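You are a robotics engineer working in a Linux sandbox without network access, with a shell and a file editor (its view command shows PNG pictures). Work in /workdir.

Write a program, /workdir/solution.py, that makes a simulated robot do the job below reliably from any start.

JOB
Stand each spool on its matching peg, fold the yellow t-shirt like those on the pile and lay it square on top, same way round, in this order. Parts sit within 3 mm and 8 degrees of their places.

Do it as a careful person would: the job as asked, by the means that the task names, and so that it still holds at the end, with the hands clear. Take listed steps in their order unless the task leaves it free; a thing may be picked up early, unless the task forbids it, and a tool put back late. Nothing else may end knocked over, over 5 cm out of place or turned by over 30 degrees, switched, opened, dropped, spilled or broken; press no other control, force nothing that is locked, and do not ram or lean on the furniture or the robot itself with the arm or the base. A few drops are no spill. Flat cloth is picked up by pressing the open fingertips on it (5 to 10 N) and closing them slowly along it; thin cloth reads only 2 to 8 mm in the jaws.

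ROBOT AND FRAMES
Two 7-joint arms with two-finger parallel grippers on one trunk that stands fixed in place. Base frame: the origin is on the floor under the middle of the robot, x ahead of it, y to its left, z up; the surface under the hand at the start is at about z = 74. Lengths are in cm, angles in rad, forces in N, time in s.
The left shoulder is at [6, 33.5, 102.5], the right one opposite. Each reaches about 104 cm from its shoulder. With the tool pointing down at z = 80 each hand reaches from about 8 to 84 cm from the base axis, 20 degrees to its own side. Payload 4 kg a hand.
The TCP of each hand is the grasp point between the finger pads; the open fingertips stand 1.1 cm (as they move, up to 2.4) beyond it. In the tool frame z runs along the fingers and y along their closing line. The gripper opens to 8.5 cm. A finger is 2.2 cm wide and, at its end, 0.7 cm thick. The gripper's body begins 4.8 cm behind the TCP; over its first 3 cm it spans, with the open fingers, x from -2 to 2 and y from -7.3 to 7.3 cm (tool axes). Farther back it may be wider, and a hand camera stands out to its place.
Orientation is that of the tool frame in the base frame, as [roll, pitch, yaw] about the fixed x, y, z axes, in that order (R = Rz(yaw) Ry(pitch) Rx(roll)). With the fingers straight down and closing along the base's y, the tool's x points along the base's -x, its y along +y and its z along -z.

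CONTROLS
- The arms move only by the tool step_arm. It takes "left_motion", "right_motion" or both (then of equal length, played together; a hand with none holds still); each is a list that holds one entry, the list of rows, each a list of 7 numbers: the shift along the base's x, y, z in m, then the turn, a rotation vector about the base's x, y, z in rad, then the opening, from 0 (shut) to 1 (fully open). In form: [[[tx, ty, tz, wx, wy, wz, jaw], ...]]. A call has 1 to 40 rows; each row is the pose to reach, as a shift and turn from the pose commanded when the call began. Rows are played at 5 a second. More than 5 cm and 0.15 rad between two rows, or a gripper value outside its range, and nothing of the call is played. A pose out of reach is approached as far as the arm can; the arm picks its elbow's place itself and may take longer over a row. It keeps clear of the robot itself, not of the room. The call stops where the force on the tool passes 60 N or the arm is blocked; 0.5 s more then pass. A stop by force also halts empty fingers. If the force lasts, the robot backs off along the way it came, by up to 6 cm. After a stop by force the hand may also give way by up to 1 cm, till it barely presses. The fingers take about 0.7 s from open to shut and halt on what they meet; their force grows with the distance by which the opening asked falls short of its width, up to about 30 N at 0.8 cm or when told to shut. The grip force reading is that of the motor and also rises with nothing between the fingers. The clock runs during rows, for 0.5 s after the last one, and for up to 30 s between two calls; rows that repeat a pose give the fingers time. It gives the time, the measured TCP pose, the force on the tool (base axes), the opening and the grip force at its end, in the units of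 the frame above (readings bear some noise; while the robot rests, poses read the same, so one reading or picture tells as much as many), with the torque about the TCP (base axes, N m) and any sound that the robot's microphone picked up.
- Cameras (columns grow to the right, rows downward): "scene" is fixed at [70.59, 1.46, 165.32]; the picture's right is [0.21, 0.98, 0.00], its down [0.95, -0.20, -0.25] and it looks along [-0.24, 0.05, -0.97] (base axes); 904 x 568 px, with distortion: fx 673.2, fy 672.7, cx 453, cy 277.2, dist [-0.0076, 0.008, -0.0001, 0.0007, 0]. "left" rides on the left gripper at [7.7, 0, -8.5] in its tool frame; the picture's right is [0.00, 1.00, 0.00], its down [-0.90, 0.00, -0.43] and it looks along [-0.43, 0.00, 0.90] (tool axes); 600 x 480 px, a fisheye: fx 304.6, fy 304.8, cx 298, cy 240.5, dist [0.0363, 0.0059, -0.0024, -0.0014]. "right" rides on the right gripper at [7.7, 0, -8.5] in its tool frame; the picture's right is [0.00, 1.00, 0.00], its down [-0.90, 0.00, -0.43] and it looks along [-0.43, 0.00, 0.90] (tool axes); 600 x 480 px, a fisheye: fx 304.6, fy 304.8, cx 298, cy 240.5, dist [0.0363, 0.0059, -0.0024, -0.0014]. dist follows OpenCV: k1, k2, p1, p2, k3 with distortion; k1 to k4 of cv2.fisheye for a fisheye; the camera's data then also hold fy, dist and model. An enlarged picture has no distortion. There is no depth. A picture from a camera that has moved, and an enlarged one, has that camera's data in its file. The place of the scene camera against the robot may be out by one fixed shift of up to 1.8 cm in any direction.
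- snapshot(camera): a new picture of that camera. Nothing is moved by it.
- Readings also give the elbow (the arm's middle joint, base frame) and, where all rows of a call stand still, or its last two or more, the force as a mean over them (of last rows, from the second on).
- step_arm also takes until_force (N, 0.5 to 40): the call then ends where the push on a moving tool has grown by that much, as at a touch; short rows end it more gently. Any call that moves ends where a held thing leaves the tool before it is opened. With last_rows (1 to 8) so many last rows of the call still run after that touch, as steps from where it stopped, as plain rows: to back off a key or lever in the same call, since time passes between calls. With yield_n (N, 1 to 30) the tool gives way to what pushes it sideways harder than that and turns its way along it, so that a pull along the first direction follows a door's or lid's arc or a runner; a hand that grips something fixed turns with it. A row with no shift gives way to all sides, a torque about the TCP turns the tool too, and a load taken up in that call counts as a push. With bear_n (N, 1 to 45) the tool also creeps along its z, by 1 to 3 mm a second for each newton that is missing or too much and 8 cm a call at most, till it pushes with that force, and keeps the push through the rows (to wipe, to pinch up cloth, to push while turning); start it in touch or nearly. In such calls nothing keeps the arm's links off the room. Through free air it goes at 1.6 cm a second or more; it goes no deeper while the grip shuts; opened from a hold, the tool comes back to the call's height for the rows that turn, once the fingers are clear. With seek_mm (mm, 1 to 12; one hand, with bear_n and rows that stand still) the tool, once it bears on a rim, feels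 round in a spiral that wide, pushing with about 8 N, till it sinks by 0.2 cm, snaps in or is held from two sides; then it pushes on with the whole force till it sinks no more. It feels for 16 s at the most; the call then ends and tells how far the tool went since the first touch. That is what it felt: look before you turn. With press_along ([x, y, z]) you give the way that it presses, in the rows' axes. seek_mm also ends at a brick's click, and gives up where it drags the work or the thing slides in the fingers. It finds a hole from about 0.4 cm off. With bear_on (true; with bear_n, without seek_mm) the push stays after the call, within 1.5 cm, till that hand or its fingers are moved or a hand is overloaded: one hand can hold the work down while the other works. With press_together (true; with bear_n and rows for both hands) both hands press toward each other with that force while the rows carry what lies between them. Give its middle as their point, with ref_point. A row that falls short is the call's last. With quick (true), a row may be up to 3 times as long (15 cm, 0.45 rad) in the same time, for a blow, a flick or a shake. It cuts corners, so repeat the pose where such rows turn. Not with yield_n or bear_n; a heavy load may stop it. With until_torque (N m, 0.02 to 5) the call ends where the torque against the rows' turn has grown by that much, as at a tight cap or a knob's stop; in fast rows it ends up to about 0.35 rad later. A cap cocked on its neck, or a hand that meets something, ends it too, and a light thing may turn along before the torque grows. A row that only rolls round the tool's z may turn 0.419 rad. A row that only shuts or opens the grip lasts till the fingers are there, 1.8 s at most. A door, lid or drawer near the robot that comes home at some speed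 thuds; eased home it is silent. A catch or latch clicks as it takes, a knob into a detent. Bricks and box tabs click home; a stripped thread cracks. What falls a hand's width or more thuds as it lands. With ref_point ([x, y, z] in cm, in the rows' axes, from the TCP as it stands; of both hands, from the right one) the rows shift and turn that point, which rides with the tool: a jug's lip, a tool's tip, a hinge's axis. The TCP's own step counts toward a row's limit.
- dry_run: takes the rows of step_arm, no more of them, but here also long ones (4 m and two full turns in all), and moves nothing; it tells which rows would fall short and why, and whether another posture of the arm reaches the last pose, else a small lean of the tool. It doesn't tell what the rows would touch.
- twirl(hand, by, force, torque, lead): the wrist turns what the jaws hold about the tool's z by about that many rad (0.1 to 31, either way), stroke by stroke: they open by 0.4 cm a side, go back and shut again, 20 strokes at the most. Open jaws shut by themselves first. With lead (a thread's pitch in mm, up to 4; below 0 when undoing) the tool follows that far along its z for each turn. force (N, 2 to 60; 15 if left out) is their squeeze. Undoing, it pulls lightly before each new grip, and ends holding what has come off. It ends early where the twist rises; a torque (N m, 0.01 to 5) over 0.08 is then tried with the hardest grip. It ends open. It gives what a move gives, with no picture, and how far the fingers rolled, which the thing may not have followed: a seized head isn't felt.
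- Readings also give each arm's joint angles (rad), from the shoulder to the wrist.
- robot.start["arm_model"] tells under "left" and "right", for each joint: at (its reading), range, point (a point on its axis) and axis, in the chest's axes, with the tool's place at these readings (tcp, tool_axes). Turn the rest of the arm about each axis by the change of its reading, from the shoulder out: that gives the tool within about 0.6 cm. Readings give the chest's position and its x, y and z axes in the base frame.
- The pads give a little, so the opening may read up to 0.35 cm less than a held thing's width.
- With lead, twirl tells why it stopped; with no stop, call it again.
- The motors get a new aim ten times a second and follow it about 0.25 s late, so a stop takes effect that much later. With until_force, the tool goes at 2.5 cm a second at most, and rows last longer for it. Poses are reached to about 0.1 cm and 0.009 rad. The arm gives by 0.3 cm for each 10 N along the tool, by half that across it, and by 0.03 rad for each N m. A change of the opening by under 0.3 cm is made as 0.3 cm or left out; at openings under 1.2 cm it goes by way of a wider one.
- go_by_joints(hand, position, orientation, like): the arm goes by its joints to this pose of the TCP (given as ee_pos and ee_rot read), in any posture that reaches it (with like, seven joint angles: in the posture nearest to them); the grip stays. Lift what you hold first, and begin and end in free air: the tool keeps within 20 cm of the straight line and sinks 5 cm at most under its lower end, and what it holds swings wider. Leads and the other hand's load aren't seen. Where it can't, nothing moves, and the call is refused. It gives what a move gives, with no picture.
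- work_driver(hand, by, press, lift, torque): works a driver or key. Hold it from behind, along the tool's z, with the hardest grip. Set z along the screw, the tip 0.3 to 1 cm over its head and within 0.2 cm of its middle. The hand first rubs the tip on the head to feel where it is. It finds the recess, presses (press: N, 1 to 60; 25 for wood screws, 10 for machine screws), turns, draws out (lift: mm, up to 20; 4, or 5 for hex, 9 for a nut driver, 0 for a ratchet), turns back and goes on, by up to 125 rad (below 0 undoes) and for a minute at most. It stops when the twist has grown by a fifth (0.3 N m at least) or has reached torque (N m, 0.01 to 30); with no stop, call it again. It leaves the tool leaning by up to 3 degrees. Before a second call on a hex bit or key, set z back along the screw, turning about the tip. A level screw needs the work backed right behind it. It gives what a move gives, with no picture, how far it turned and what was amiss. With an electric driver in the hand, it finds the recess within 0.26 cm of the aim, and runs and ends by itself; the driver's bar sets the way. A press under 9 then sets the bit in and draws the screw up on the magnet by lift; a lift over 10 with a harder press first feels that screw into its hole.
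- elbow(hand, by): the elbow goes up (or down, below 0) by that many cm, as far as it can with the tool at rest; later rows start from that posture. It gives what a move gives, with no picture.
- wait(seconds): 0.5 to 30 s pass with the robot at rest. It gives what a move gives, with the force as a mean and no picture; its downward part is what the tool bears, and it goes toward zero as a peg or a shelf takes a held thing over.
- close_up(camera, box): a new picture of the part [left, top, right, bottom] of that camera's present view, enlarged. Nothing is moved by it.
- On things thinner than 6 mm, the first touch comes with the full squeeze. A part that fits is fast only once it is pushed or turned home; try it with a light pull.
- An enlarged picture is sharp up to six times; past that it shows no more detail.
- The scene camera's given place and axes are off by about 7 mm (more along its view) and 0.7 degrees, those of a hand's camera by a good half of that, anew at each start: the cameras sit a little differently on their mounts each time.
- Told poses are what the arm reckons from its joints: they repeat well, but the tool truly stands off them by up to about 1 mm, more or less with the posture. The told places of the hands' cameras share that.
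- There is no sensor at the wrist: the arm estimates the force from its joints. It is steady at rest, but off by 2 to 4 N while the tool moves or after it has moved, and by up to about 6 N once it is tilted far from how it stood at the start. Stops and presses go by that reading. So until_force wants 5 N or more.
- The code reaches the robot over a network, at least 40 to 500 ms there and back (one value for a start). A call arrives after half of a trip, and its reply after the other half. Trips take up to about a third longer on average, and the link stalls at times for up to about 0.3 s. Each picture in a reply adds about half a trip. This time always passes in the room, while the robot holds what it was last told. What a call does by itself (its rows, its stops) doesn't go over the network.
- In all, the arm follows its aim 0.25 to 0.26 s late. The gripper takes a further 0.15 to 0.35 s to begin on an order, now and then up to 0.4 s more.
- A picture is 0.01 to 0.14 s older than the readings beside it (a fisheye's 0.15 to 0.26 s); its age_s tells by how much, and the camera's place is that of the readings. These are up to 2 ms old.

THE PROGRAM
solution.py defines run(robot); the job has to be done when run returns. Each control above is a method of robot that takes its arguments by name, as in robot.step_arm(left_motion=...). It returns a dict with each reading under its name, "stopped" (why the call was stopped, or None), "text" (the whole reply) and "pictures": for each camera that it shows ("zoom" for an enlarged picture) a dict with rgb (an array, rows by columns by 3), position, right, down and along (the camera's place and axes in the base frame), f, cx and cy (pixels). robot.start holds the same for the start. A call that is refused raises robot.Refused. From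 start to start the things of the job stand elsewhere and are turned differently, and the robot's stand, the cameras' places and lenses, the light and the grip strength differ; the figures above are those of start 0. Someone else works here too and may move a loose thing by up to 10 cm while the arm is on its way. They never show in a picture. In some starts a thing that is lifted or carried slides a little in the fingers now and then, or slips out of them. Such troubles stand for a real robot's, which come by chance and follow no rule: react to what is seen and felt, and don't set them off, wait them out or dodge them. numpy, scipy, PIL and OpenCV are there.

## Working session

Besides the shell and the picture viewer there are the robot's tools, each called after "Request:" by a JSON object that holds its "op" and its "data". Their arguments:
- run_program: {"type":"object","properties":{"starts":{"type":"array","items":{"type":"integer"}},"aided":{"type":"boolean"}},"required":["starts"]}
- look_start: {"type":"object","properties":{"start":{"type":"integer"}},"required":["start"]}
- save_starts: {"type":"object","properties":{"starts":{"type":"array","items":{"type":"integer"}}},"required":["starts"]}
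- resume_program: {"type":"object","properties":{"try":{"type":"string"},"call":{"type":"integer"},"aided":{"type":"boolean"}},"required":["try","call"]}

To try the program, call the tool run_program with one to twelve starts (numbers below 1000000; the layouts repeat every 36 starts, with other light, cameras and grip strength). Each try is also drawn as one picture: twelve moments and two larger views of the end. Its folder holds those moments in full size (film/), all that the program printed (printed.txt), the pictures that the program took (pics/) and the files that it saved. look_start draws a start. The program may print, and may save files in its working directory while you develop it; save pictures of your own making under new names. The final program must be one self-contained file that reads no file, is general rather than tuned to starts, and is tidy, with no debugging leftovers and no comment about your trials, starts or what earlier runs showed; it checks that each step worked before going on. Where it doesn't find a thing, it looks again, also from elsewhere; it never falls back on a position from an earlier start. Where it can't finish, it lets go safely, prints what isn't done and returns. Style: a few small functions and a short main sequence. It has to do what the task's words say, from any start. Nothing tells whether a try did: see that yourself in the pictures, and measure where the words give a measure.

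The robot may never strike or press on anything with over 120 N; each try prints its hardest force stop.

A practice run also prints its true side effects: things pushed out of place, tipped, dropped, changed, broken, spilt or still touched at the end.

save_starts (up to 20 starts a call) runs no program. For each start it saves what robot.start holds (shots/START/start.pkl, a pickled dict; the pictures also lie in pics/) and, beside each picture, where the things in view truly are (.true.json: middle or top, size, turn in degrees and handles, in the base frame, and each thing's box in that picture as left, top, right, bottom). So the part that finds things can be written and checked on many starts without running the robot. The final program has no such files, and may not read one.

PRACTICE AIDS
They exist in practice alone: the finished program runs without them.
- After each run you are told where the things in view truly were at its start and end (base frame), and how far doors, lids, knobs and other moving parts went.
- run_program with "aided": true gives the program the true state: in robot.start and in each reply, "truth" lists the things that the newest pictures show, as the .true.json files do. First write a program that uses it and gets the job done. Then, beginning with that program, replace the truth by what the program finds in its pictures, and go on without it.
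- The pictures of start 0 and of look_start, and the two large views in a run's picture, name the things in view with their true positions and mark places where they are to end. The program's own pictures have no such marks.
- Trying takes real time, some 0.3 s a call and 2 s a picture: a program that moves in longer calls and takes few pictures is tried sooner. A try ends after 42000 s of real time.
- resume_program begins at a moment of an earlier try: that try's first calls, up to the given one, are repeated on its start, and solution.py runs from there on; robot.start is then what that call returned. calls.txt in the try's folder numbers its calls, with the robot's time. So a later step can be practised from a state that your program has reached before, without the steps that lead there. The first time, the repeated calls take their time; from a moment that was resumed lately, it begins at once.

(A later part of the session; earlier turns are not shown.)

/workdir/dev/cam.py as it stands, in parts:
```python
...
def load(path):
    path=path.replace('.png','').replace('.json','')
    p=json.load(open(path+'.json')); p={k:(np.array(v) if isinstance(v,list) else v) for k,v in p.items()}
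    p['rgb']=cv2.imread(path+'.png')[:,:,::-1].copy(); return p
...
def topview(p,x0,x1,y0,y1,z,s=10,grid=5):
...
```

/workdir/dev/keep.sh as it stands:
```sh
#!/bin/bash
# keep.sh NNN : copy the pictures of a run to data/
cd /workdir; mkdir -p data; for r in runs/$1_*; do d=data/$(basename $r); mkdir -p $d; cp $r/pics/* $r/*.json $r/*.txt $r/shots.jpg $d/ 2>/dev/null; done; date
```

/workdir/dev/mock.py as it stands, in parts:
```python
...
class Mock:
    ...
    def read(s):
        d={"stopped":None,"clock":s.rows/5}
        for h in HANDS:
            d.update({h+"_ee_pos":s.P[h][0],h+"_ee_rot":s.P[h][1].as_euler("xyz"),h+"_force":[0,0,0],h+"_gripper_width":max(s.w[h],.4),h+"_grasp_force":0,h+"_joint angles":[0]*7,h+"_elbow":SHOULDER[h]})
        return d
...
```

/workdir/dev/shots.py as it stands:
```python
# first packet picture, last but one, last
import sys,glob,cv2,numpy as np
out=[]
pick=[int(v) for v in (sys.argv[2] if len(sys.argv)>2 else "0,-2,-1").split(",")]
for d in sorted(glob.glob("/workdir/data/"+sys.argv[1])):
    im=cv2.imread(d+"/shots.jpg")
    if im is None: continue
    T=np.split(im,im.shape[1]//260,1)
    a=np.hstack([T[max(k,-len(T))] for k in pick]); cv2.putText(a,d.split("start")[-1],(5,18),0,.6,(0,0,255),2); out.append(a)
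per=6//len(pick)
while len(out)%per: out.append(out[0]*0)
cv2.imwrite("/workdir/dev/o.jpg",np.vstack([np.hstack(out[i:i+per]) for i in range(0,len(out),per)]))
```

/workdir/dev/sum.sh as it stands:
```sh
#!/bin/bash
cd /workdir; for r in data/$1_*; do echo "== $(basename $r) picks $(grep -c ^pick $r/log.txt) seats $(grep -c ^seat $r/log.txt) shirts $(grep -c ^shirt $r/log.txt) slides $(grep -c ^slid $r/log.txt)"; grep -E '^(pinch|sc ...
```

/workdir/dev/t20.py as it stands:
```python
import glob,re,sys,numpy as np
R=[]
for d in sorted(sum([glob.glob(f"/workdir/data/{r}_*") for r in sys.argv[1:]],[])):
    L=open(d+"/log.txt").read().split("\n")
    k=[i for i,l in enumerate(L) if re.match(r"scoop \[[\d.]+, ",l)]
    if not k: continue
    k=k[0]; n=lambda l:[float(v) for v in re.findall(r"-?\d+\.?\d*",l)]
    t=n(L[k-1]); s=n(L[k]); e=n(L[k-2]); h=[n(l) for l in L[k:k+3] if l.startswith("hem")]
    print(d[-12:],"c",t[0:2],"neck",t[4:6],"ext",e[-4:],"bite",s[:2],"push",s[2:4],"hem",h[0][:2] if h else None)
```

Request:
{"op": "run_program", "data": {"starts": [257,275,253,255,258,260,263,266,269,272,279,283], "aided": true}}

```text
start 257: the program ran to its end; ended at 439 s after 194 calls; force stops 0; side effects: none; picture: runs/054_start257/film.png
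truly, at the start (base frame, cm): red spool middle [69.6, -1.6, 76.0], turned -23.0 degrees; white spool middle [57.3, 5.1, 76.0], turned 28.0 degrees; blue spool middle [53.0, 15.4, 76.0], turned 49.0 degrees; orange spool middle [56.8, -2.7, 76.0], turned 106.0 degrees; green spool middle [80.6, 8.5, 76.0], turned 164.0 degrees; yellow t-shirt middle [72.5, -25.0, 74.2], its own corners (two of the hem, then the upper outer ends) [[52.0, -40.1, 74.2], [52.0, -9.9, 74.3], [82.6, -2.0, 74.3], [82.6, -48.0, 74.3]], the middle of its top edge [90.5, -25.0, 74.2], 100% lying open; spool holder middle [69.0, 14.5, 76.3], turned 0.0 degrees
truly, at the end (base frame, cm): red spool middle [59.9, 14.6, 77.6], turned 0.0 degrees; white spool middle [64.5, 14.6, 77.6], turned 57.0 degrees; blue spool middle [69.1, 14.5, 77.6], turned 69.0 degrees; orange spool middle [73.8, 14.6, 77.6], turned 143.0 degrees; green spool middle [78.3, 14.6, 77.6], turned -167.0 degrees; yellow t-shirt middle [67.9, -60.6, 79.3], its own corners (two of the hem, then the upper outer ends) [[76.5, -56.6, 79.0], [77.3, -64.2, 79.0], [70.6, -56.3, 79.5], [70.8, -61.9, 78.5]], the middle of its top edge [76.6, -60.3, 78.7], 27% lying open; spool holder middle [69.1, 14.6, 76.3], turned 0.0 degrees
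Done: the spools are on their pegs and the folded shirt is on the pile.

start 275: the program ran to its end; ended at 418 s after 192 calls; force stops 0; side effects: none; picture: runs/054_start275/film.png
truly, at the start (base frame, cm): red spool middle [58.6, -4.7, 76.0], turned 122.0 degrees; white spool middle [55.9, 5.2, 76.0], turned -102.0 degrees; blue spool middle [60.1, 21.8, 76.0], turned -160.0 degrees; orange spool middle [71.5, 3.4, 76.0], turned -176.0 degrees; green spool middle [62.5, 1.6, 76.0], turned 98.0 degrees; yellow t-shirt middle [72.5, -25.0, 74.2], its own corners (two of the hem, then the upper outer ends) [[52.0, -40.0, 74.2], [52.0, -9.9, 74.3], [82.6, -1.9, 74.3], [82.6, -48.0, 74.3]], the middle of its top edge [90.5, -25.0, 74.2], 100% lying open; spool holder middle [69.0, 14.5, 76.3], turned 0.0 degrees
truly, at the end (base frame, cm): red spool middle [59.9, 14.5, 77.6], turned 157.0 degrees; white spool middle [64.6, 14.5, 77.6], turned -72.0 degrees; blue spool middle [69.2, 14.5, 77.6], turned -124.0 degrees; orange spool middle [73.6, 14.5, 77.6], turned -153.0 degrees; green spool middle [78.4, 14.5, 77.6], turned 127.0 degrees; yellow t-shirt middle [74.5, -62.4, 79.3], its own corners (two of the hem, then the upper outer ends) [[80.0, -55.1, 79.5], [83.4, -59.2, 79.1], [73.6, -57.9, 79.6], [74.1, -62.1, 78.6]], the middle of its top edge [81.9, -57.1, 78.8], 27% lying open; spool holder middle [69.1, 14.5, 76.3], turned 0.0 degrees
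Done: the spools are on their pegs and the folded shirt is on the pile.

start 253: the program ran to its end; ended at 403 s after 180 calls; force stops 0; side effects: none; picture: runs/054_start253/film.png
truly, at the start (base frame, cm): red spool middle [65.3, 8.1, 76.0], turned 132.0 degrees; white spool middle [52.5, 9.5, 76.0], turned 41.0 degrees; blue spool middle [58.4, 12.8, 76.0], turned 32.0 degrees; orange spool middle [48.8, 21.9, 76.0], turned -125.0 degrees; green spool middle [74.5, 14.7, 76.0], turned 39.0 degrees; yellow t-shirt middle [67.5, -15.0, 74.2], its own corners (two of the hem, then the upper outer ends) [[47.0, -30.0, 74.2], [47.0, 0.1, 74.3], [77.6, 8.1, 74.3], [77.6, -38.0, 74.3]], the middle of its top edge [85.5, -15.0, 74.2], 100% lying open; spool holder middle [64.0, 24.5, 76.3], turned 0.0 degrees; folded green t-shirt middle [62.1, -50.7, 77.0], turned -83.0 degrees; folded blue t-shirt middle [62.6, -49.8, 75.0], turned -85.0 degrees
truly, at the end (base frame, cm): red spool middle [55.0, 24.4, 77.6], turned 143.0 degrees; white spool middle [59.6, 24.4, 77.6], turned 73.0 degrees; blue spool middle [64.2, 24.5, 77.6], turned 54.0 degrees; orange spool middle [68.8, 24.5, 77.6], turned -109.0 degrees; green spool middle [73.3, 24.5, 77.6], turned 62.0 degrees; yellow t-shirt middle [61.8, -50.5, 79.3], its own corners (two of the hem, then the upper outer ends) [[70.5, -45.2, 79.7], [71.6, -52.2, 79.0], [62.9, -46.6, 80.0], [65.0, -53.7, 79.1]], the middle of its top edge [70.1, -48.6, 78.6], 27% lying open; spool holder middle [64.1, 24.5, 76.3], turned 0.0 degrees; folded green t-shirt middle [62.1, -50.7, 77.0], turned -83.0 degrees; folded blue t-shirt middle [62.6, -49.8, 75.0], turned -85.0 degrees
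Done: the spools are on their pegs and the folded shirt is on the pile.

start 255: the program ran to its end; ended at 429 s after 189 calls; force stops 0; side effects: none; picture: runs/054_start255/film.png
truly, at the start (base frame, cm): red spool middle [48.7, 11.1, 76.0], turned 89.0 degrees; white spool middle [63.2, 12.6, 76.0], turned -136.0 degrees; blue spool middle [47.9, 25.4, 76.0], turned -175.0 degrees; orange spool middle [57.4, 13.7, 76.0], turned -24.0 degrees; green spool middle [73.1, 19.6, 76.0], turned -38.0 degrees; yellow t-shirt middle [67.5, -10.0, 74.2], its own corners (two of the hem, then the upper outer ends) [[47.0, -25.0, 74.2], [47.0, 5.1, 74.3], [77.6, 13.1, 74.3], [77.6, -33.0, 74.3]], the middle of its top edge [85.5, -10.0, 74.2], 100% lying open; spool holder middle [64.0, 29.5, 76.3], turned 0.0 degrees; folded green t-shirt middle [59.4, -45.4, 77.0], turned -105.0 degrees; folded blue t-shirt middle [59.7, -45.0, 75.0], turned -108.0 degrees
truly, at the end (base frame, cm): red spool middle [54.8, 29.5, 77.6], turned 109.0 degrees; white spool middle [59.4, 29.4, 77.6], turned -115.0 degrees; blue spool middle [64.0, 29.5, 77.6], turned -165.0 degrees; orange spool middle [68.7, 29.5, 77.6], turned -1.0 degrees; green spool middle [73.2, 29.5, 77.6], turned -27.0 degrees; yellow t-shirt middle [59.0, -45.5, 79.2], its own corners (two of the hem, then the upper outer ends) [[68.9, -44.4, 79.0], [67.0, -52.8, 79.1], [62.4, -42.2, 79.8], [60.7, -44.9, 78.6]], the middle of its top edge [67.1, -48.7, 78.6], 28% lying open; spool holder middle [64.0, 29.5, 76.3], turned 0.0 degrees; folded green t-shirt middle [59.4, -45.4, 77.0], turned -105.0 degrees; folded blue t-shirt middle [59.7, -45.0, 75.0], turned -108.0 degrees
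Done: the spools are on their pegs and the folded shirt is on the pile.

start 258: the program ran to its end; ended at 394 s after 190 calls; force stops 0; side effects: none; picture: runs/054_start258/film.png
truly, at the start (base frame, cm): red spool middle [53.8, -1.1, 76.0], turned -42.0 degrees; white spool middle [60.6, 5.5, 76.0], turned -75.0 degrees; blue spool middle [68.1, 3.4, 76.0], turned -119.0 degrees; orange spool middle [54.0, 12.0, 76.0], turned 155.0 degrees; green spool middle [70.1, 9.8, 76.0], turned -95.0 degrees; yellow t-shirt middle [67.5, -20.0, 74.2], its own corners (two of the hem, then the upper outer ends) [[47.0, -35.0, 74.2], [47.0, -4.9, 74.3], [77.6, 3.1, 74.3], [77.6, -43.0, 74.3]], the middle of its top edge [85.5, -20.0, 74.2], 100% lying open; spool holder middle [64.0, 19.5, 76.3], turned 0.0 degrees; folded green t-shirt middle [58.0, -53.8, 77.0], turned -86.0 degrees; folded blue t-shirt middle [58.6, -53.2, 75.0], turned -89.0 degrees
truly, at the end (base frame, cm): red spool middle [54.9, 19.6, 77.6], turned -5.0 degrees; white spool middle [59.5, 19.5, 77.6], turned -48.0 degrees; blue spool middle [64.0, 19.7, 77.6], turned -94.0 degrees; orange spool middle [68.6, 19.6, 77.6], turned -170.0 degrees; green spool middle [73.2, 19.7, 77.6], turned -98.0 degrees; yellow t-shirt middle [57.8, -53.6, 79.2], its own corners (two of the hem, then the upper outer ends) [[66.5, -49.1, 78.9], [67.9, -57.6, 79.1], [58.9, -49.4, 79.7], [60.7, -57.3, 78.8]], the middle of its top edge [66.5, -53.6, 78.7], 28% lying open; spool holder middle [64.0, 19.6, 76.3], turned 0.0 degrees; folded green t-shirt middle [58.0, -53.8, 77.0], turned -86.0 degrees; folded blue t-shirt middle [58.6, -53.2, 75.0], turned -89.0 degrees
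Done: the spools are on their pegs and the folded shirt is on the pile.

start 260: the program ran to its end; ended at 425 s after 191 calls; force stops 0; side effects: none; picture: runs/054_start260/film.png
truly, at the start (base frame, cm): red spool middle [66.6, 13.0, 76.0], turned -111.0 degrees; white spool middle [51.5, 0.3, 76.0], turned -94.0 degrees; blue spool middle [49.2, 8.2, 76.0], turned 22.0 degrees; orange spool middle [71.2, 6.8, 76.0], turned 118.0 degrees; green spool middle [61.8, 0.2, 76.0], turned -69.0 degrees; yellow t-shirt middle [67.5, -20.0, 74.2], its own corners (two of the hem, then the upper outer ends) [[47.0, -35.1, 74.2], [47.0, -4.9, 74.3], [77.6, 3.0, 74.3], [77.6, -43.0, 74.3]], the middle of its top edge [85.5, -20.0, 74.2], 100% lying open; spool holder middle [64.0, 19.5, 76.3], turned 0.0 degrees
truly, at the end (base frame, cm): red spool middle [54.9, 19.5, 77.6], turned -46.0 degrees; white spool middle [59.4, 19.6, 77.6], turned -73.0 degrees; blue spool middle [63.9, 19.5, 77.6], turned 52.0 degrees; orange spool middle [68.7, 19.5, 77.6], turned 143.0 degrees; green spool middle [73.2, 19.5, 77.6], turned -37.0 degrees; yellow t-shirt middle [60.8, -54.8, 79.2], its own corners (two of the hem, then the upper outer ends) [[71.8, -54.6, 79.5], [68.2, -61.4, 79.0], [64.5, -52.3, 79.6], [60.5, -57.9, 78.5]], the middle of its top edge [68.6, -58.2, 78.7], 28% lying open; spool holder middle [64.0, 19.5, 76.3], turned 0.0 degrees; folded green t-shirt middle [61.7, -55.5, 77.0], turned -115.0 degrees; folded blue t-shirt middle [62.0, -55.4, 75.0], turned -118.0 degrees
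Done: the spools are on their pegs and the folded shirt is on the pile.

start 263: the program ran to its end; ended at 437 s after 188 calls; force stops 0; side effects: none; picture: runs/054_start263/film.png
truly, at the start (base frame, cm): red spool middle [59.6, 8.4, 76.0], turned -129.0 degrees; white spool middle [52.5, 11.4, 76.0], turned 85.0 degrees; blue spool middle [52.9, 32.5, 76.0], turned 166.0 degrees; orange spool middle [82.9, 4.6, 76.0], turned 10.0 degrees; green spool middle [67.4, 11.4, 76.0], turned -59.0 degrees; yellow t-shirt middle [67.5, -15.0, 74.2], its own corners (two of the hem, then the upper outer ends) [[47.0, -30.1, 74.2], [47.0, 0.1, 74.3], [77.6, 8.0, 74.3], [77.6, -38.0, 74.3]], the middle of its top edge [85.5, -15.0, 74.2], 100% lying open; spool holder middle [64.0, 24.5, 76.3], turned 0.0 degrees; folded green t-shirt middle [67.3, -52.5, 77.0], turned -77.0 degrees
truly, at the end (base frame, cm): red spool middle [54.7, 24.7, 77.6], turned -107.0 degrees; white spool middle [59.3, 24.6, 77.6], turned 109.0 degrees; blue spool middle [63.9, 24.6, 77.6], turned 167.0 degrees; orange spool middle [68.5, 24.6, 77.6], turned 37.0 degrees; green spool middle [73.1, 24.6, 77.6], turned -37.0 degrees; yellow t-shirt middle [66.9, -4.9, 74.7], its own corners (two of the hem, then the upper outer ends) [[85.8, -0.6, 75.8], [86.4, -7.6, 75.9], [57.9, -0.9, 75.0], [57.1, -8.7, 75.5]], the middle of its top edge [50.2, -5.6, 74.2], 54% lying open; spool holder middle [63.9, 24.6, 76.3], turned 0.0 degrees; folded green t-shirt middle [67.3, -52.5, 77.0], turned -77.0 degrees; folded blue t-shirt middle [67.7, -51.6, 75.0], turned -80.0 degrees
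Not finished: the shirt isn't folded.

start 266: the program ran to its end; ended at 410 s after 191 calls; force stops 0; side effects: none; picture: runs/054_start266/film.png
truly, at the start (base frame, cm): red spool middle [77.5, 8.5, 76.0], turned -117.0 degrees; white spool middle [62.5, -1.7, 76.0], turned 89.0 degrees; blue spool middle [47.7, 16.6, 76.0], turned 66.0 degrees; orange spool middle [71.8, 10.1, 76.0], turned 166.0 degrees; green spool middle [63.8, 9.8, 76.0], turned 59.0 degrees; yellow t-shirt middle [67.5, -20.0, 74.2], its own corners (two of the hem, then the upper outer ends) [[47.0, -35.1, 74.2], [47.0, -4.9, 74.3], [77.6, 3.0, 74.3], [77.6, -43.0, 74.3]], the middle of its top edge [85.5, -20.0, 74.2], 100% lying open; spool holder middle [64.0, 19.5, 76.3], turned 0.0 degrees
truly, at the end (base frame, cm): red spool middle [54.9, 19.5, 77.6], turned -98.0 degrees; white spool middle [59.4, 19.4, 77.6], turned 121.0 degrees; blue spool middle [64.0, 19.5, 77.6], turned 87.0 degrees; orange spool middle [68.6, 19.5, 77.6], turned -179.0 degrees; green spool middle [73.2, 19.5, 77.6], turned 80.0 degrees; yellow t-shirt middle [65.1, -56.7, 79.2], its own corners (two of the hem, then the upper outer ends) [[75.1, -53.3, 79.6], [74.1, -63.0, 79.4], [67.8, -53.0, 79.6], [66.9, -59.9, 78.7]], the middle of its top edge [73.7, -58.3, 78.7], 28% lying open; spool holder middle [64.0, 19.5, 76.3], turned 0.0 degrees; folded green t-shirt middle [65.3, -56.7, 77.0], turned -98.0 degrees; folded blue t-shirt middle [65.8, -56.3, 75.0], turned -100.0 degrees
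Done: the spools are on their pegs and the folded shirt is on the pile.

start 269: the program ran to its end; ended at 384 s after 188 calls; force stops 0; side effects: none; picture: runs/054_start269/film.png
truly, at the start (base frame, cm): red spool middle [65.4, 0.5, 76.0], turned 113.0 degrees; white spool middle [63.3, -7.8, 76.0], turned -84.0 degrees; blue spool middle [73.0, 3.7, 76.0], turned -109.0 degrees; orange spool middle [52.4, 5.8, 76.0], turned 133.0 degrees; green spool middle [48.6, 20.3, 76.0], turned 147.0 degrees; yellow t-shirt middle [67.5, -25.0, 74.2], its own corners (two of the hem, then the upper outer ends) [[47.0, -40.0, 74.2], [47.0, -9.9, 74.3], [77.6, -1.9, 74.3], [77.6, -48.0, 74.3]], the middle of its top edge [85.5, -25.0, 74.2], 100% lying open; spool holder middle [64.0, 14.5, 76.3], turned 0.0 degrees
truly, at the end (base frame, cm): red spool middle [54.8, 14.6, 77.6], turned 145.0 degrees; white spool middle [59.4, 14.6, 77.6], turned -48.0 degrees; blue spool middle [64.0, 14.7, 77.6], turned -85.0 degrees; orange spool middle [68.6, 14.7, 77.6], turned 169.0 degrees; green spool middle [73.2, 14.7, 77.6], turned 164.0 degrees; yellow t-shirt middle [64.3, -61.7, 79.2], its own corners (two of the hem, then the upper outer ends) [[73.3, -58.9, 79.0], [74.0, -64.5, 79.2], [66.4, -57.2, 80.2], [67.4, -64.1, 78.6]], the middle of its top edge [72.9, -61.7, 78.6], 27% lying open; spool holder middle [64.0, 14.6, 76.3], turned 0.0 degrees
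Done: the spools are on their pegs and the folded shirt is on the pile.

start 272: the program ran to its end; ended at 404 s after 180 calls; force stops 0; side effects: none; picture: runs/054_start272/film.png
truly, at the start (base frame, cm): red spool middle [57.6, 7.5, 76.0], turned -96.0 degrees; white spool middle [51.3, 10.5, 76.0], turned -168.0 degrees; blue spool middle [52.0, 16.4, 76.0], turned -148.0 degrees; orange spool middle [71.3, 17.5, 76.0], turned -110.0 degrees; green spool middle [51.5, 5.7, 76.0], turned -86.0 degrees; yellow t-shirt middle [67.5, -15.0, 74.2], its own corners (two of the hem, then the upper outer ends) [[47.0, -30.1, 74.2], [47.0, 0.1, 74.3], [77.6, 8.0, 74.3], [77.6, -38.0, 74.3]], the middle of its top edge [85.5, -15.0, 74.2], 100% lying open; spool holder middle [64.0, 24.5, 76.3], turned 0.0 degrees; folded green t-shirt middle [60.0, -53.6, 77.0], turned -74.0 degrees; folded blue t-shirt middle [60.4, -52.6, 75.0], turned -77.0 degrees
truly, at the end (base frame, cm): red spool middle [54.9, 24.5, 77.6], turned -71.0 degrees; white spool middle [59.5, 24.5, 77.6], turned -142.0 degrees; blue spool middle [64.1, 24.4, 77.6], turned -93.0 degrees; orange spool middle [68.7, 24.5, 77.6], turned -51.0 degrees; green spool middle [73.3, 24.5, 77.6], turned 26.0 degrees; yellow t-shirt middle [59.5, -53.6, 79.3], its own corners (two of the hem, then the upper outer ends) [[66.6, -47.9, 79.5], [69.2, -54.9, 79.0], [60.9, -48.7, 79.9], [59.9, -52.7, 78.5]], the middle of its top edge [68.5, -51.5, 78.8], 27% lying open; spool holder middle [64.0, 24.5, 76.3], turned 0.0 degrees; folded green t-shirt middle [60.0, -53.6, 77.0], turned -74.0 degrees; folded blue t-shirt middle [60.4, -52.6, 75.0], turned -77.0 degrees
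Done: the spools are on their pegs and the folded shirt is on the pile.

start 279: the program ran to its end; ended at 381 s after 179 calls; force stops 0; side effects: none; picture: runs/054_start279/film.png
truly, at the start (base frame, cm): red spool middle [55.5, 6.9, 76.0], turned 129.0 degrees; white spool middle [64.2, 17.6, 76.0], turned -2.0 degrees; blue spool middle [65.3, 6.1, 76.0], turned -34.0 degrees; orange spool middle [54.1, 12.7, 76.0], turned -3.0 degrees; green spool middle [74.2, 12.1, 76.0], turned 73.0 degrees; yellow t-shirt middle [67.5, -15.0, 74.2], its own corners (two of the hem, then the upper outer ends) [[47.0, -30.0, 74.2], [47.0, 0.1, 74.3], [77.6, 8.1, 74.3], [77.6, -38.0, 74.3]], the middle of its top edge [85.5, -15.0, 74.2], 100% lying open; spool holder middle [64.0, 24.5, 76.3], turned 0.0 degrees
truly, at the end (base frame, cm): red spool middle [54.9, 24.6, 77.6], turned 157.0 degrees; white spool middle [59.5, 24.5, 77.6], turned 47.0 degrees; blue spool middle [64.1, 24.5, 77.6], turned -9.0 degrees; orange spool middle [68.6, 24.5, 77.6], turned 36.0 degrees; green spool middle [73.3, 24.4, 77.6], turned 90.0 degrees; yellow t-shirt middle [65.5, -4.4, 74.6], its own corners (two of the hem, then the upper outer ends) [[84.7, -0.2, 75.8], [85.1, -7.7, 75.8], [55.9, -1.0, 74.7], [55.7, -8.2, 75.5]], the middle of its top edge [48.5, -4.8, 74.2], 56% lying open; spool holder middle [64.0, 24.5, 76.3], turned 0.0 degrees; folded green t-shirt middle [58.9, -52.5, 77.0], turned -86.0 degrees; folded blue t-shirt middle [59.4, -51.8, 75.0], turned -88.0 degrees
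Not finished: the shirt isn't folded.

start 283: the program ran to its end; ended at 436 s after 191 calls; force stops 0; side effects: none; picture: runs/054_start283/film.png
truly, at the start (base frame, cm): red spool middle [57.5, 8.1, 76.0], turned 87.0 degrees; white spool middle [46.5, 16.5, 76.0], turned 20.0 degrees; blue spool middle [58.7, 0.3, 76.0], turned -17.0 degrees; orange spool middle [51.6, 5.6, 76.0], turned 171.0 degrees; green spool middle [68.1, 10.5, 76.0], turned 39.0 degrees; yellow t-shirt middle [67.5, -20.0, 74.2], its own corners (two of the hem, then the upper outer ends) [[47.0, -35.0, 74.2], [47.0, -4.9, 74.3], [77.6, 3.1, 74.3], [77.6, -43.0, 74.3]], the middle of its top edge [85.5, -20.0, 74.2], 100% lying open; spool holder middle [64.0, 19.5, 76.3], turned 0.0 degrees
truly, at the end (base frame, cm): red spool middle [54.8, 19.5, 77.6], turned 113.0 degrees; white spool middle [59.4, 19.5, 77.6], turned 42.0 degrees; blue spool middle [64.0, 19.5, 77.6], turned 15.0 degrees; orange spool middle [68.6, 19.5, 77.6], turned -157.0 degrees; green spool middle [73.3, 19.5, 77.6], turned 67.0 degrees; yellow t-shirt middle [66.8, -59.3, 79.2], its own corners (two of the hem, then the upper outer ends) [[72.3, -50.3, 79.1], [76.9, -59.1, 79.0], [67.5, -54.2, 79.3], [70.0, -59.8, 78.6]], the middle of its top edge [75.6, -55.7, 78.9], 28% lying open; spool holder middle [64.0, 19.5, 76.3], turned 0.0 degrees
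Done: the spools are on their pegs and the folded shirt is on the pile.
```

```bash
cd /workdir; dev/keep.sh 054; dev/sum.sh 054; dev/py dev/shots.py '054_*' 0,-1
```

```text
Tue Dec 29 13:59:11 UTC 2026
== 054_start253 picks 5 seats 5 shirts 6 slides 1
pinch [0.45 0.45];pinch [0.38 0.45];scoop [0.16 0.29];hem -0.7 -0.35 [0.16 0.29];scoop [0.45];LANDED [0.24 0.57] 2.01;FINAL [0.4 0.51] 2.91;
== 054_start255 picks 5 seats 5 shirts 6 slides 2
pinch [0.35 0.45];pinch [0.4 0.4];scoop [0.2 0.33];hem -0.7 -0.5 [0.2 0.33];scoop [0.4];LANDED [0.29 -0.25] -1.54;FINAL [0.41 -0.21] -1.63;
== 054_start257 picks 5 seats 5 shirts 7 slides 1
pinch [0.4 0.4];pinch [0.35 0.35];scoop [0.2 0.33];hem -0.5 -1.0 [0.2 0.33];scoop [0.45];LANDED [0.25 0.25] 0.06;FINAL [0.41 0.34] -0.69;
   NOTE 262.1 step_arm left hand out of reach, approached as far as the arm can: row 8 (row 8: the arm would meet the other arm; short by 1.3 cm and 0.0 rad)
== 054_start258 picks 5 seats 5 shirts 7 slides 1
pinch [0.45 0.28];pinch [0.31 0.36];scoop [0.2 0.2];hem -0.4 -1.2 [0.2 0.2];scoop [0.39];LANDED [0.32 0.28] 1.5;FINAL [0.39 0.35] 1.23;
== 054_start260 picks 5 seats 5 shirts 7 slides 1
pinch [0.42 0.42];pinch [0.34 0.34];scoop [0.15 0.23];hem -0.3 -1.4 [0.11 0.23];scoop [0.49];LANDED [-0.33 0.41] 1.47;FINAL [-0.32 0.47] 1.96;
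== 054_start263 picks 5 seats 5 shirts 10 slides 0
pinch [0.43 0.49];pinch [0.43 0.43];scoop [0.04 0.23];scoop [0.13 0.36];scoop [0.13 0.43];scoop [0.13 0.36];
== 054_start266 picks 5 seats 5 shirts 7 slides 1
pinch [0.35 0.43];pinch [0.41 0.49];scoop [0.19 0.24];hem -0.1 0.2 [0.19 0.24];scoop [0.41];LANDED [0.45 0.14] -0.97;FINAL [0.52 0.08] -0.38;
== 054_start269 picks 5 seats 5 shirts 7 slides 1
pinch [0.41 0.41];pinch [0.37 0.31];scoop [0.17 0.27];hem -1.0 -1.25 [0.17 0.27];scoop [0.37];LANDED [0.41 0.19] 2.09;FINAL [0.51 0.24] 2.36;
== 054_start272 picks 5 seats 5 shirts 6 slides 1
pinch [0.36 0.4];pinch [0.4 0.4];scoop [0.2 0.4];hem -0.8 -1.05 [0.2 0.4];scoop [0.44];LANDED [0.29 0.36] 0.83;FINAL [0.38 0.29] 0.75;
== 054_start275 picks 5 seats 5 shirts 7 slides 1
pinch [0.4 0.36];pinch [0.36 0.4];scoop [0.17 0.21];hem -0.1 0.2 [0.17 0.21];scoop [0.48];LANDED [0.24 0.61] 5.66;FINAL [0.15 0.64] 4.92;
== 054_start279 picks 5 seats 5 shirts 9 slides 0
pinch [0.41 0.41];pinch [0.41 0.41];scoop [0.11 0.32];scoop [0.0 0.32];scoop [0.0 0.27];scoop [0.0 0.35];
== 054_start283 picks 5 seats 5 shirts 7 slides 1
pinch [0.36 0.36];pinch [0.36 0.31];scoop [0.21 0.31];hem -0.4 -1.65 [0.21 0.31];scoop [0.52];LANDED [0.16 0.45] 1.95;FINAL [0.22 0.46] 2.23;[ WARN:0@0.091] global loadsave.cpp:275 findDecoder imread_('/workdir/data/054_start263/shots.jpg'): can't open/read file: check file path/integrity
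[ WARN:0@0.119] global loadsave.cpp:275 findDecoder imread_('/workdir/data/054_start279/shots.jpg'): can't open/read file: check file path/integrity
```

View /workdir/dev/o.jpg

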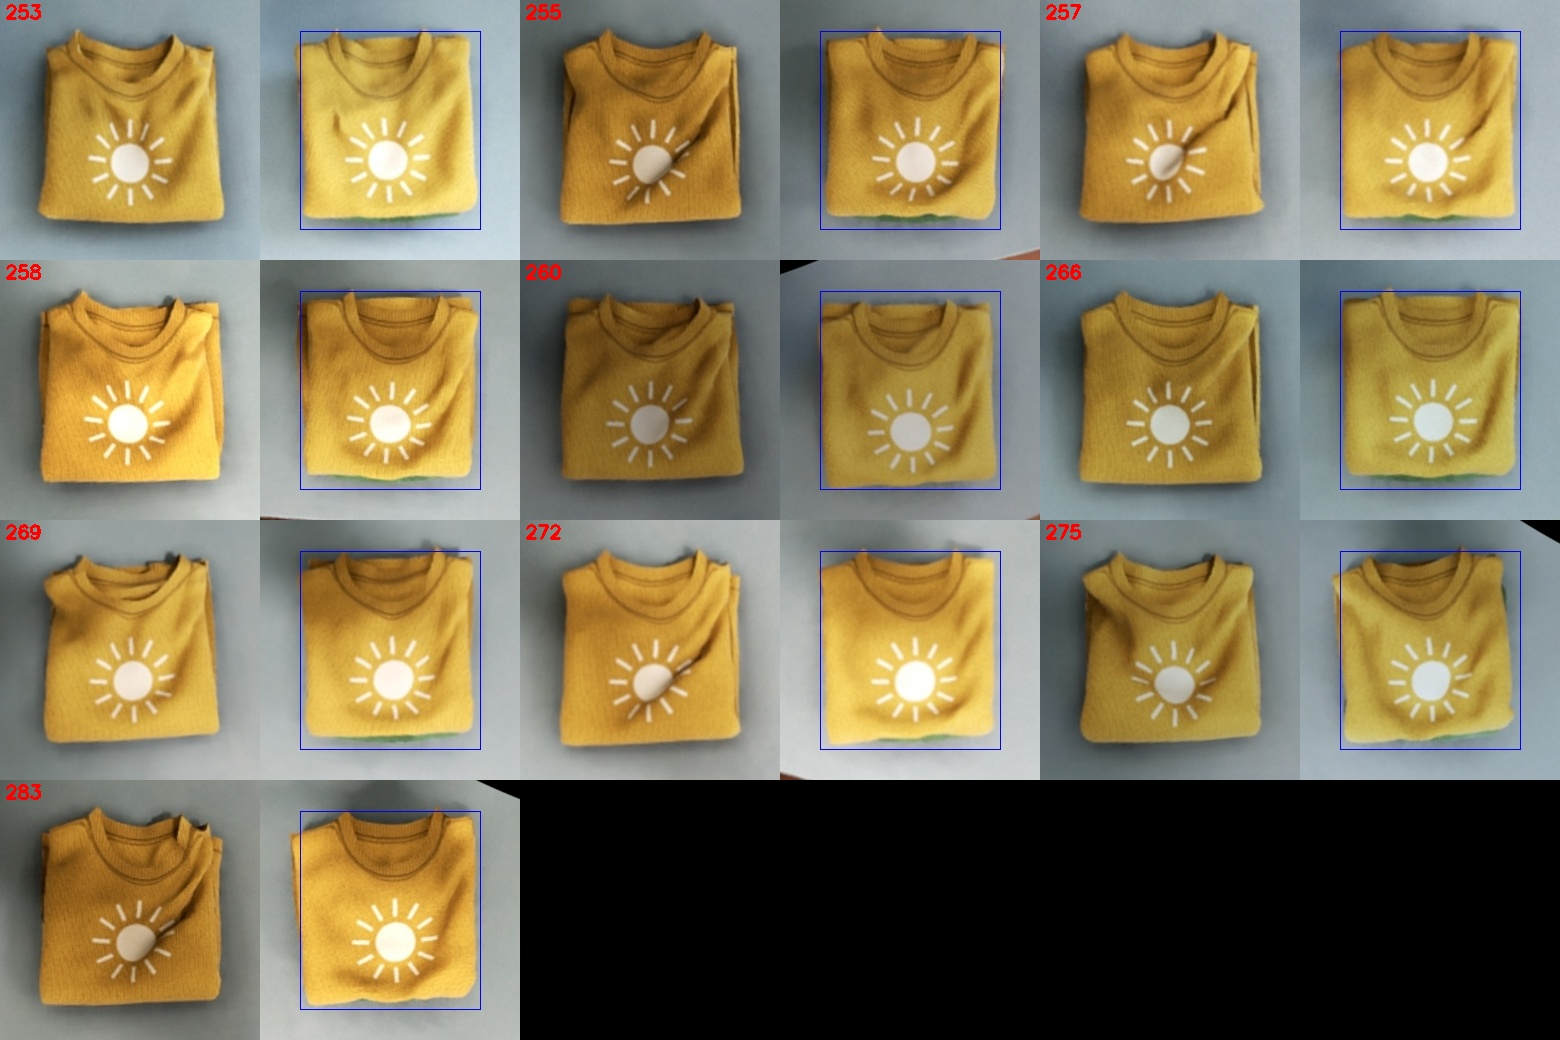

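```bash
cd /workdir; for s in 279 263; do sed -n '/SPOOLS DONE/,$p' data/054_start$s/log.txt | tr -d , | grep -B2 -E '^scoop|SPOOLS' | cut -c1-150; done; grep -n snapshot runs/054_start279/calls.txt | tail -9 | cut -d: -f2 | tr '\n' ';'; dev/py dev/t20.py 054 | tr -d ,; cat > dev/t22.py <<'E'
import sys,glob,cv2,re,numpy as np
from dev.sv import *
from dev.cam import topview
ims=[]
for s in sys.argv[2:]:
    d=f"/workdir/data/{sys.argv[1]}_start{s}"
    L=re.findall(r"^shirt \d \[([-\d.]+), ([-\d.]+)\]",open(d+"/log.txt").read(),re.M)
    P=[load(f) for f in sorted(glob.glob(d+"/*_right.png"))[4:]][:len(L)]
    for m,p in list(zip(L,P))[-5:-1]:
        c=np.float64(m); ims.append(cv2.resize(topview(p,c[0]-23,c[0]+3,c[1]-13,c[1]+13,75,s=15,grid=0),(390,390)))
cv2.imwrite("/workdir/dev/o.jpg",np.vstack([np.hstack(ims[i:i+4]) for i in range(0,len(ims),4)]))
E
dev/py dev/t22.py 054 279 263
```

```text
SPOOLS DONE 164.5 [25.98 -39.76 45.79 0.02 -0.31 -0.07] [10.04 -21.04 -39.78 0.33 0.33 0.33]
--
shirt 2 [66.74 -4.86] -180.3 [11.6 7.47 1.35 10.33] extent [-19.85 -9.0] [19.29 9.02]
   T c [0.4 0.0 0.6] top 76.2 neck [18.1 0.0 0.2] corners [-19.2 -2.8 1.8] [-19.2 3.4 2.0] [10.4 -3.5 0.8] [10.5 3.6 1.5]
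scoop [0.11 0.32] [1.4 3.7] [-0.35 -0.35] [0.5 -0.5]
shirt 2 [65.65 -4.43] -178.11 [10.7 7.37 0.74 11.0] extent [-19.97 -9.12] [19.57 9.16]
   T c [0.7 0.1 0.6] top 76.2 neck [18.5 0.1 0.2] corners [-19.2 -3.6 1.8] [-19.3 3.8 1.8] [10.6 -3.6 0.8] [10.9 3.5 1.5]
scoop [0.0 0.32] [-0.4 2.8] [-0.35 -0.35] [0.5 -0.5]
shirt 2 [65.81 -4.34] -178.4 [11.32 7.23 1.16 10.59] extent [-19.65 -9.15] [18.9 9.18]
   T c [0.5 0.0 0.6] top 76.2 neck [17.9 -0.0 0.2] corners [-19.0 -3.6 1.8] [-19.2 3.9 1.8] [10.2 -3.6 0.7] [10.5 3.6 1.5]
scoop [0.0 0.27] [0.8 4.7] [-0.35 -0.35] [0.5 -0.5]
shirt 2 [65.82 -4.38] -178.42 [11.21 6.82 1.33 10.42] extent [-19.61 -9.14] [18.95 9.17]
   T c [0.5 0.0 0.6] top 76.3 neck [17.9 -0.2 0.2] corners [-19.0 -3.7 1.8] [-19.2 3.8 1.8] [10.2 -3.7 0.7] [10.5 3.5 1.5]
scoop [0.0 0.35] [0.8 5.4] [-0.35 -0.35] [0.5 -0.5]
SPOOLS DONE 182.4 [63.89 17.36 -30.46 -0.54 -0.34 0.48] [-14.79 13.63 -50.06 0.65 -0.09 0.26]
--
shirt 2 [67.17 -4.88] -179.31 [11.76 7.58 1.58 10.24] extent [-19.9 -8.88] [19.26 8.82]
   T c [0.7 0.0 0.6] top 76.3 neck [18.5 0.3 0.2] corners [-18.9 -2.9 1.8] [-19.0 2.9 2.2] [9.9 -4.1 1.0] [10.7 3.6 1.6]
scoop [0.04 0.23] [1.8 2.8] [-0.35 -0.35] [0.5 -0.5]
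--
shirt 2 [67.02 -4.76] -178.54 [11.25 7.67 0.98 10.8] extent [-20.0 -8.99] [19.58 8.92]
   T c [0.7 0.0 0.6] top 76.2 neck [18.6 0.2 0.2] corners [-18.9 -3.6 1.8] [-19.3 3.2 1.9] [10.0 -4.2 1.0] [10.9 3.5 1.5]
scoop [0.13 0.36] [2.1 1.7] [-0.35 -0.35] [0.5 -0.5]
shirt 2 [67.56 -4.87] -178.55 [11.26 7.08 1.26 10.31] extent [-19.51 -9.11] [18.83 9.11]
   T c [0.9 0.0 0.6] top 76.2 neck [18.1 0.2 0.2] corners [-18.3 -3.7 1.8] [-18.8 3.2 1.9] [9.8 -4.2 1.0] [10.8 3.6 1.5]
scoop [0.13 0.43] [4.0 5.3] [-0.35 -0.35] [0.5 -0.5]
shirt 2 [67.4 -4.81] -178.55 [12.46 7.08 2.05 10.05] extent [-19.78 -8.93] [18.13 9.07]
   T c [0.5 0.1 0.6] top 76.2 neck [17.3 0.5 0.2] corners [-18.5 -3.7 1.8] [-18.9 3.3 1.9] [9.4 -4.1 1.0] [10.4 3.6 1.5]
scoop [0.13 0.36] [4.8 4.0] [-0.35 -0.35] [0.5 -0.5]
96 171.8 s snapshot;98 174.0 s snapshot;110 199.4 s snapshot;122 227.0 s snapshot;131 262.1 s snapshot;141 287.5 s snapshot;152 315.6 s snapshot;163 344.0 s snapshot;173 370.1 s snapshot;054_start253 c [0.5 0.2] neck [18.4 0.1] ext [-19.88 -8.86 19.42 8.85] bite [0.16 0.29] push [1.0 4.9] hem [-0.7 -0.35]
054_start255 c [0.6 0.2] neck [18.5 0.2] ext [-20.05 -8.99 19.53 8.95] bite [0.2 0.33] push [1.2 3.6] hem [-0.7 -0.5]
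054_start257 c [0.6 0.3] neck [18.5 0.2] ext [-19.8 -8.8 19.41 8.65] bite [0.2 0.33] push [2.6 0.8] hem [-0.5 -1.0]
054_start258 c [0.6 0.1] neck [18.5 0.4] ext [-20.05 -9.01 19.49 9.16] bite [0.2 0.2] push [2.7 2.7] hem [-0.4 -1.2]
054_start260 c [0.5 0.3] neck [18.3 0.2] ext [-20.06 -8.86 19.34 8.89] bite [0.15 0.23] push [3.1 4.4] hem [-0.3 -1.4]
054_start263 c [0.7 0.0] neck [18.5 0.3] ext [-19.9 -8.88 19.26 8.82] bite [0.04 0.23] push [1.8 2.8] hem None
054_start266 c [0.7 0.2] neck [18.5 0.4] ext [-20.05 -8.86 19.45 8.68] bite [0.19 0.24] push [2.1 2.7] hem [-0.1 0.2]
054_start269 c [0.5 0.0] neck [18.3 0.3] ext [-19.88 -8.72 19.35 8.59] bite [0.17 0.27] push [2.3 0.7] hem [-1.0 -1.25]
054_start272 c [0.6 0.2] neck [18.4 0.3] ext [-19.98 -8.82 19.43 8.65] bite [0.2 0.4] push [3.0 1.4] hem [-0.8 -1.05]
054_start275 c [0.5 0.1] neck [18.3 0.4] ext [-19.81 -8.68 19.38 8.62] bite [0.17 0.21] push [1.3 6.9] hem [-0.1 0.2]
054_start279 c [0.4 0.0] neck [18.1 0.0] ext [-19.85 -9.0 19.29 9.02] bite [0.11 0.32] push [1.4 3.7] hem None
054_start283 c [0.8 0.1] neck [18.6 0.3] ext [-20.09 -8.93 19.71 8.68] bite [0.21 0.31] push [4.0 2.8] hem [-0.4 -1.65]
```

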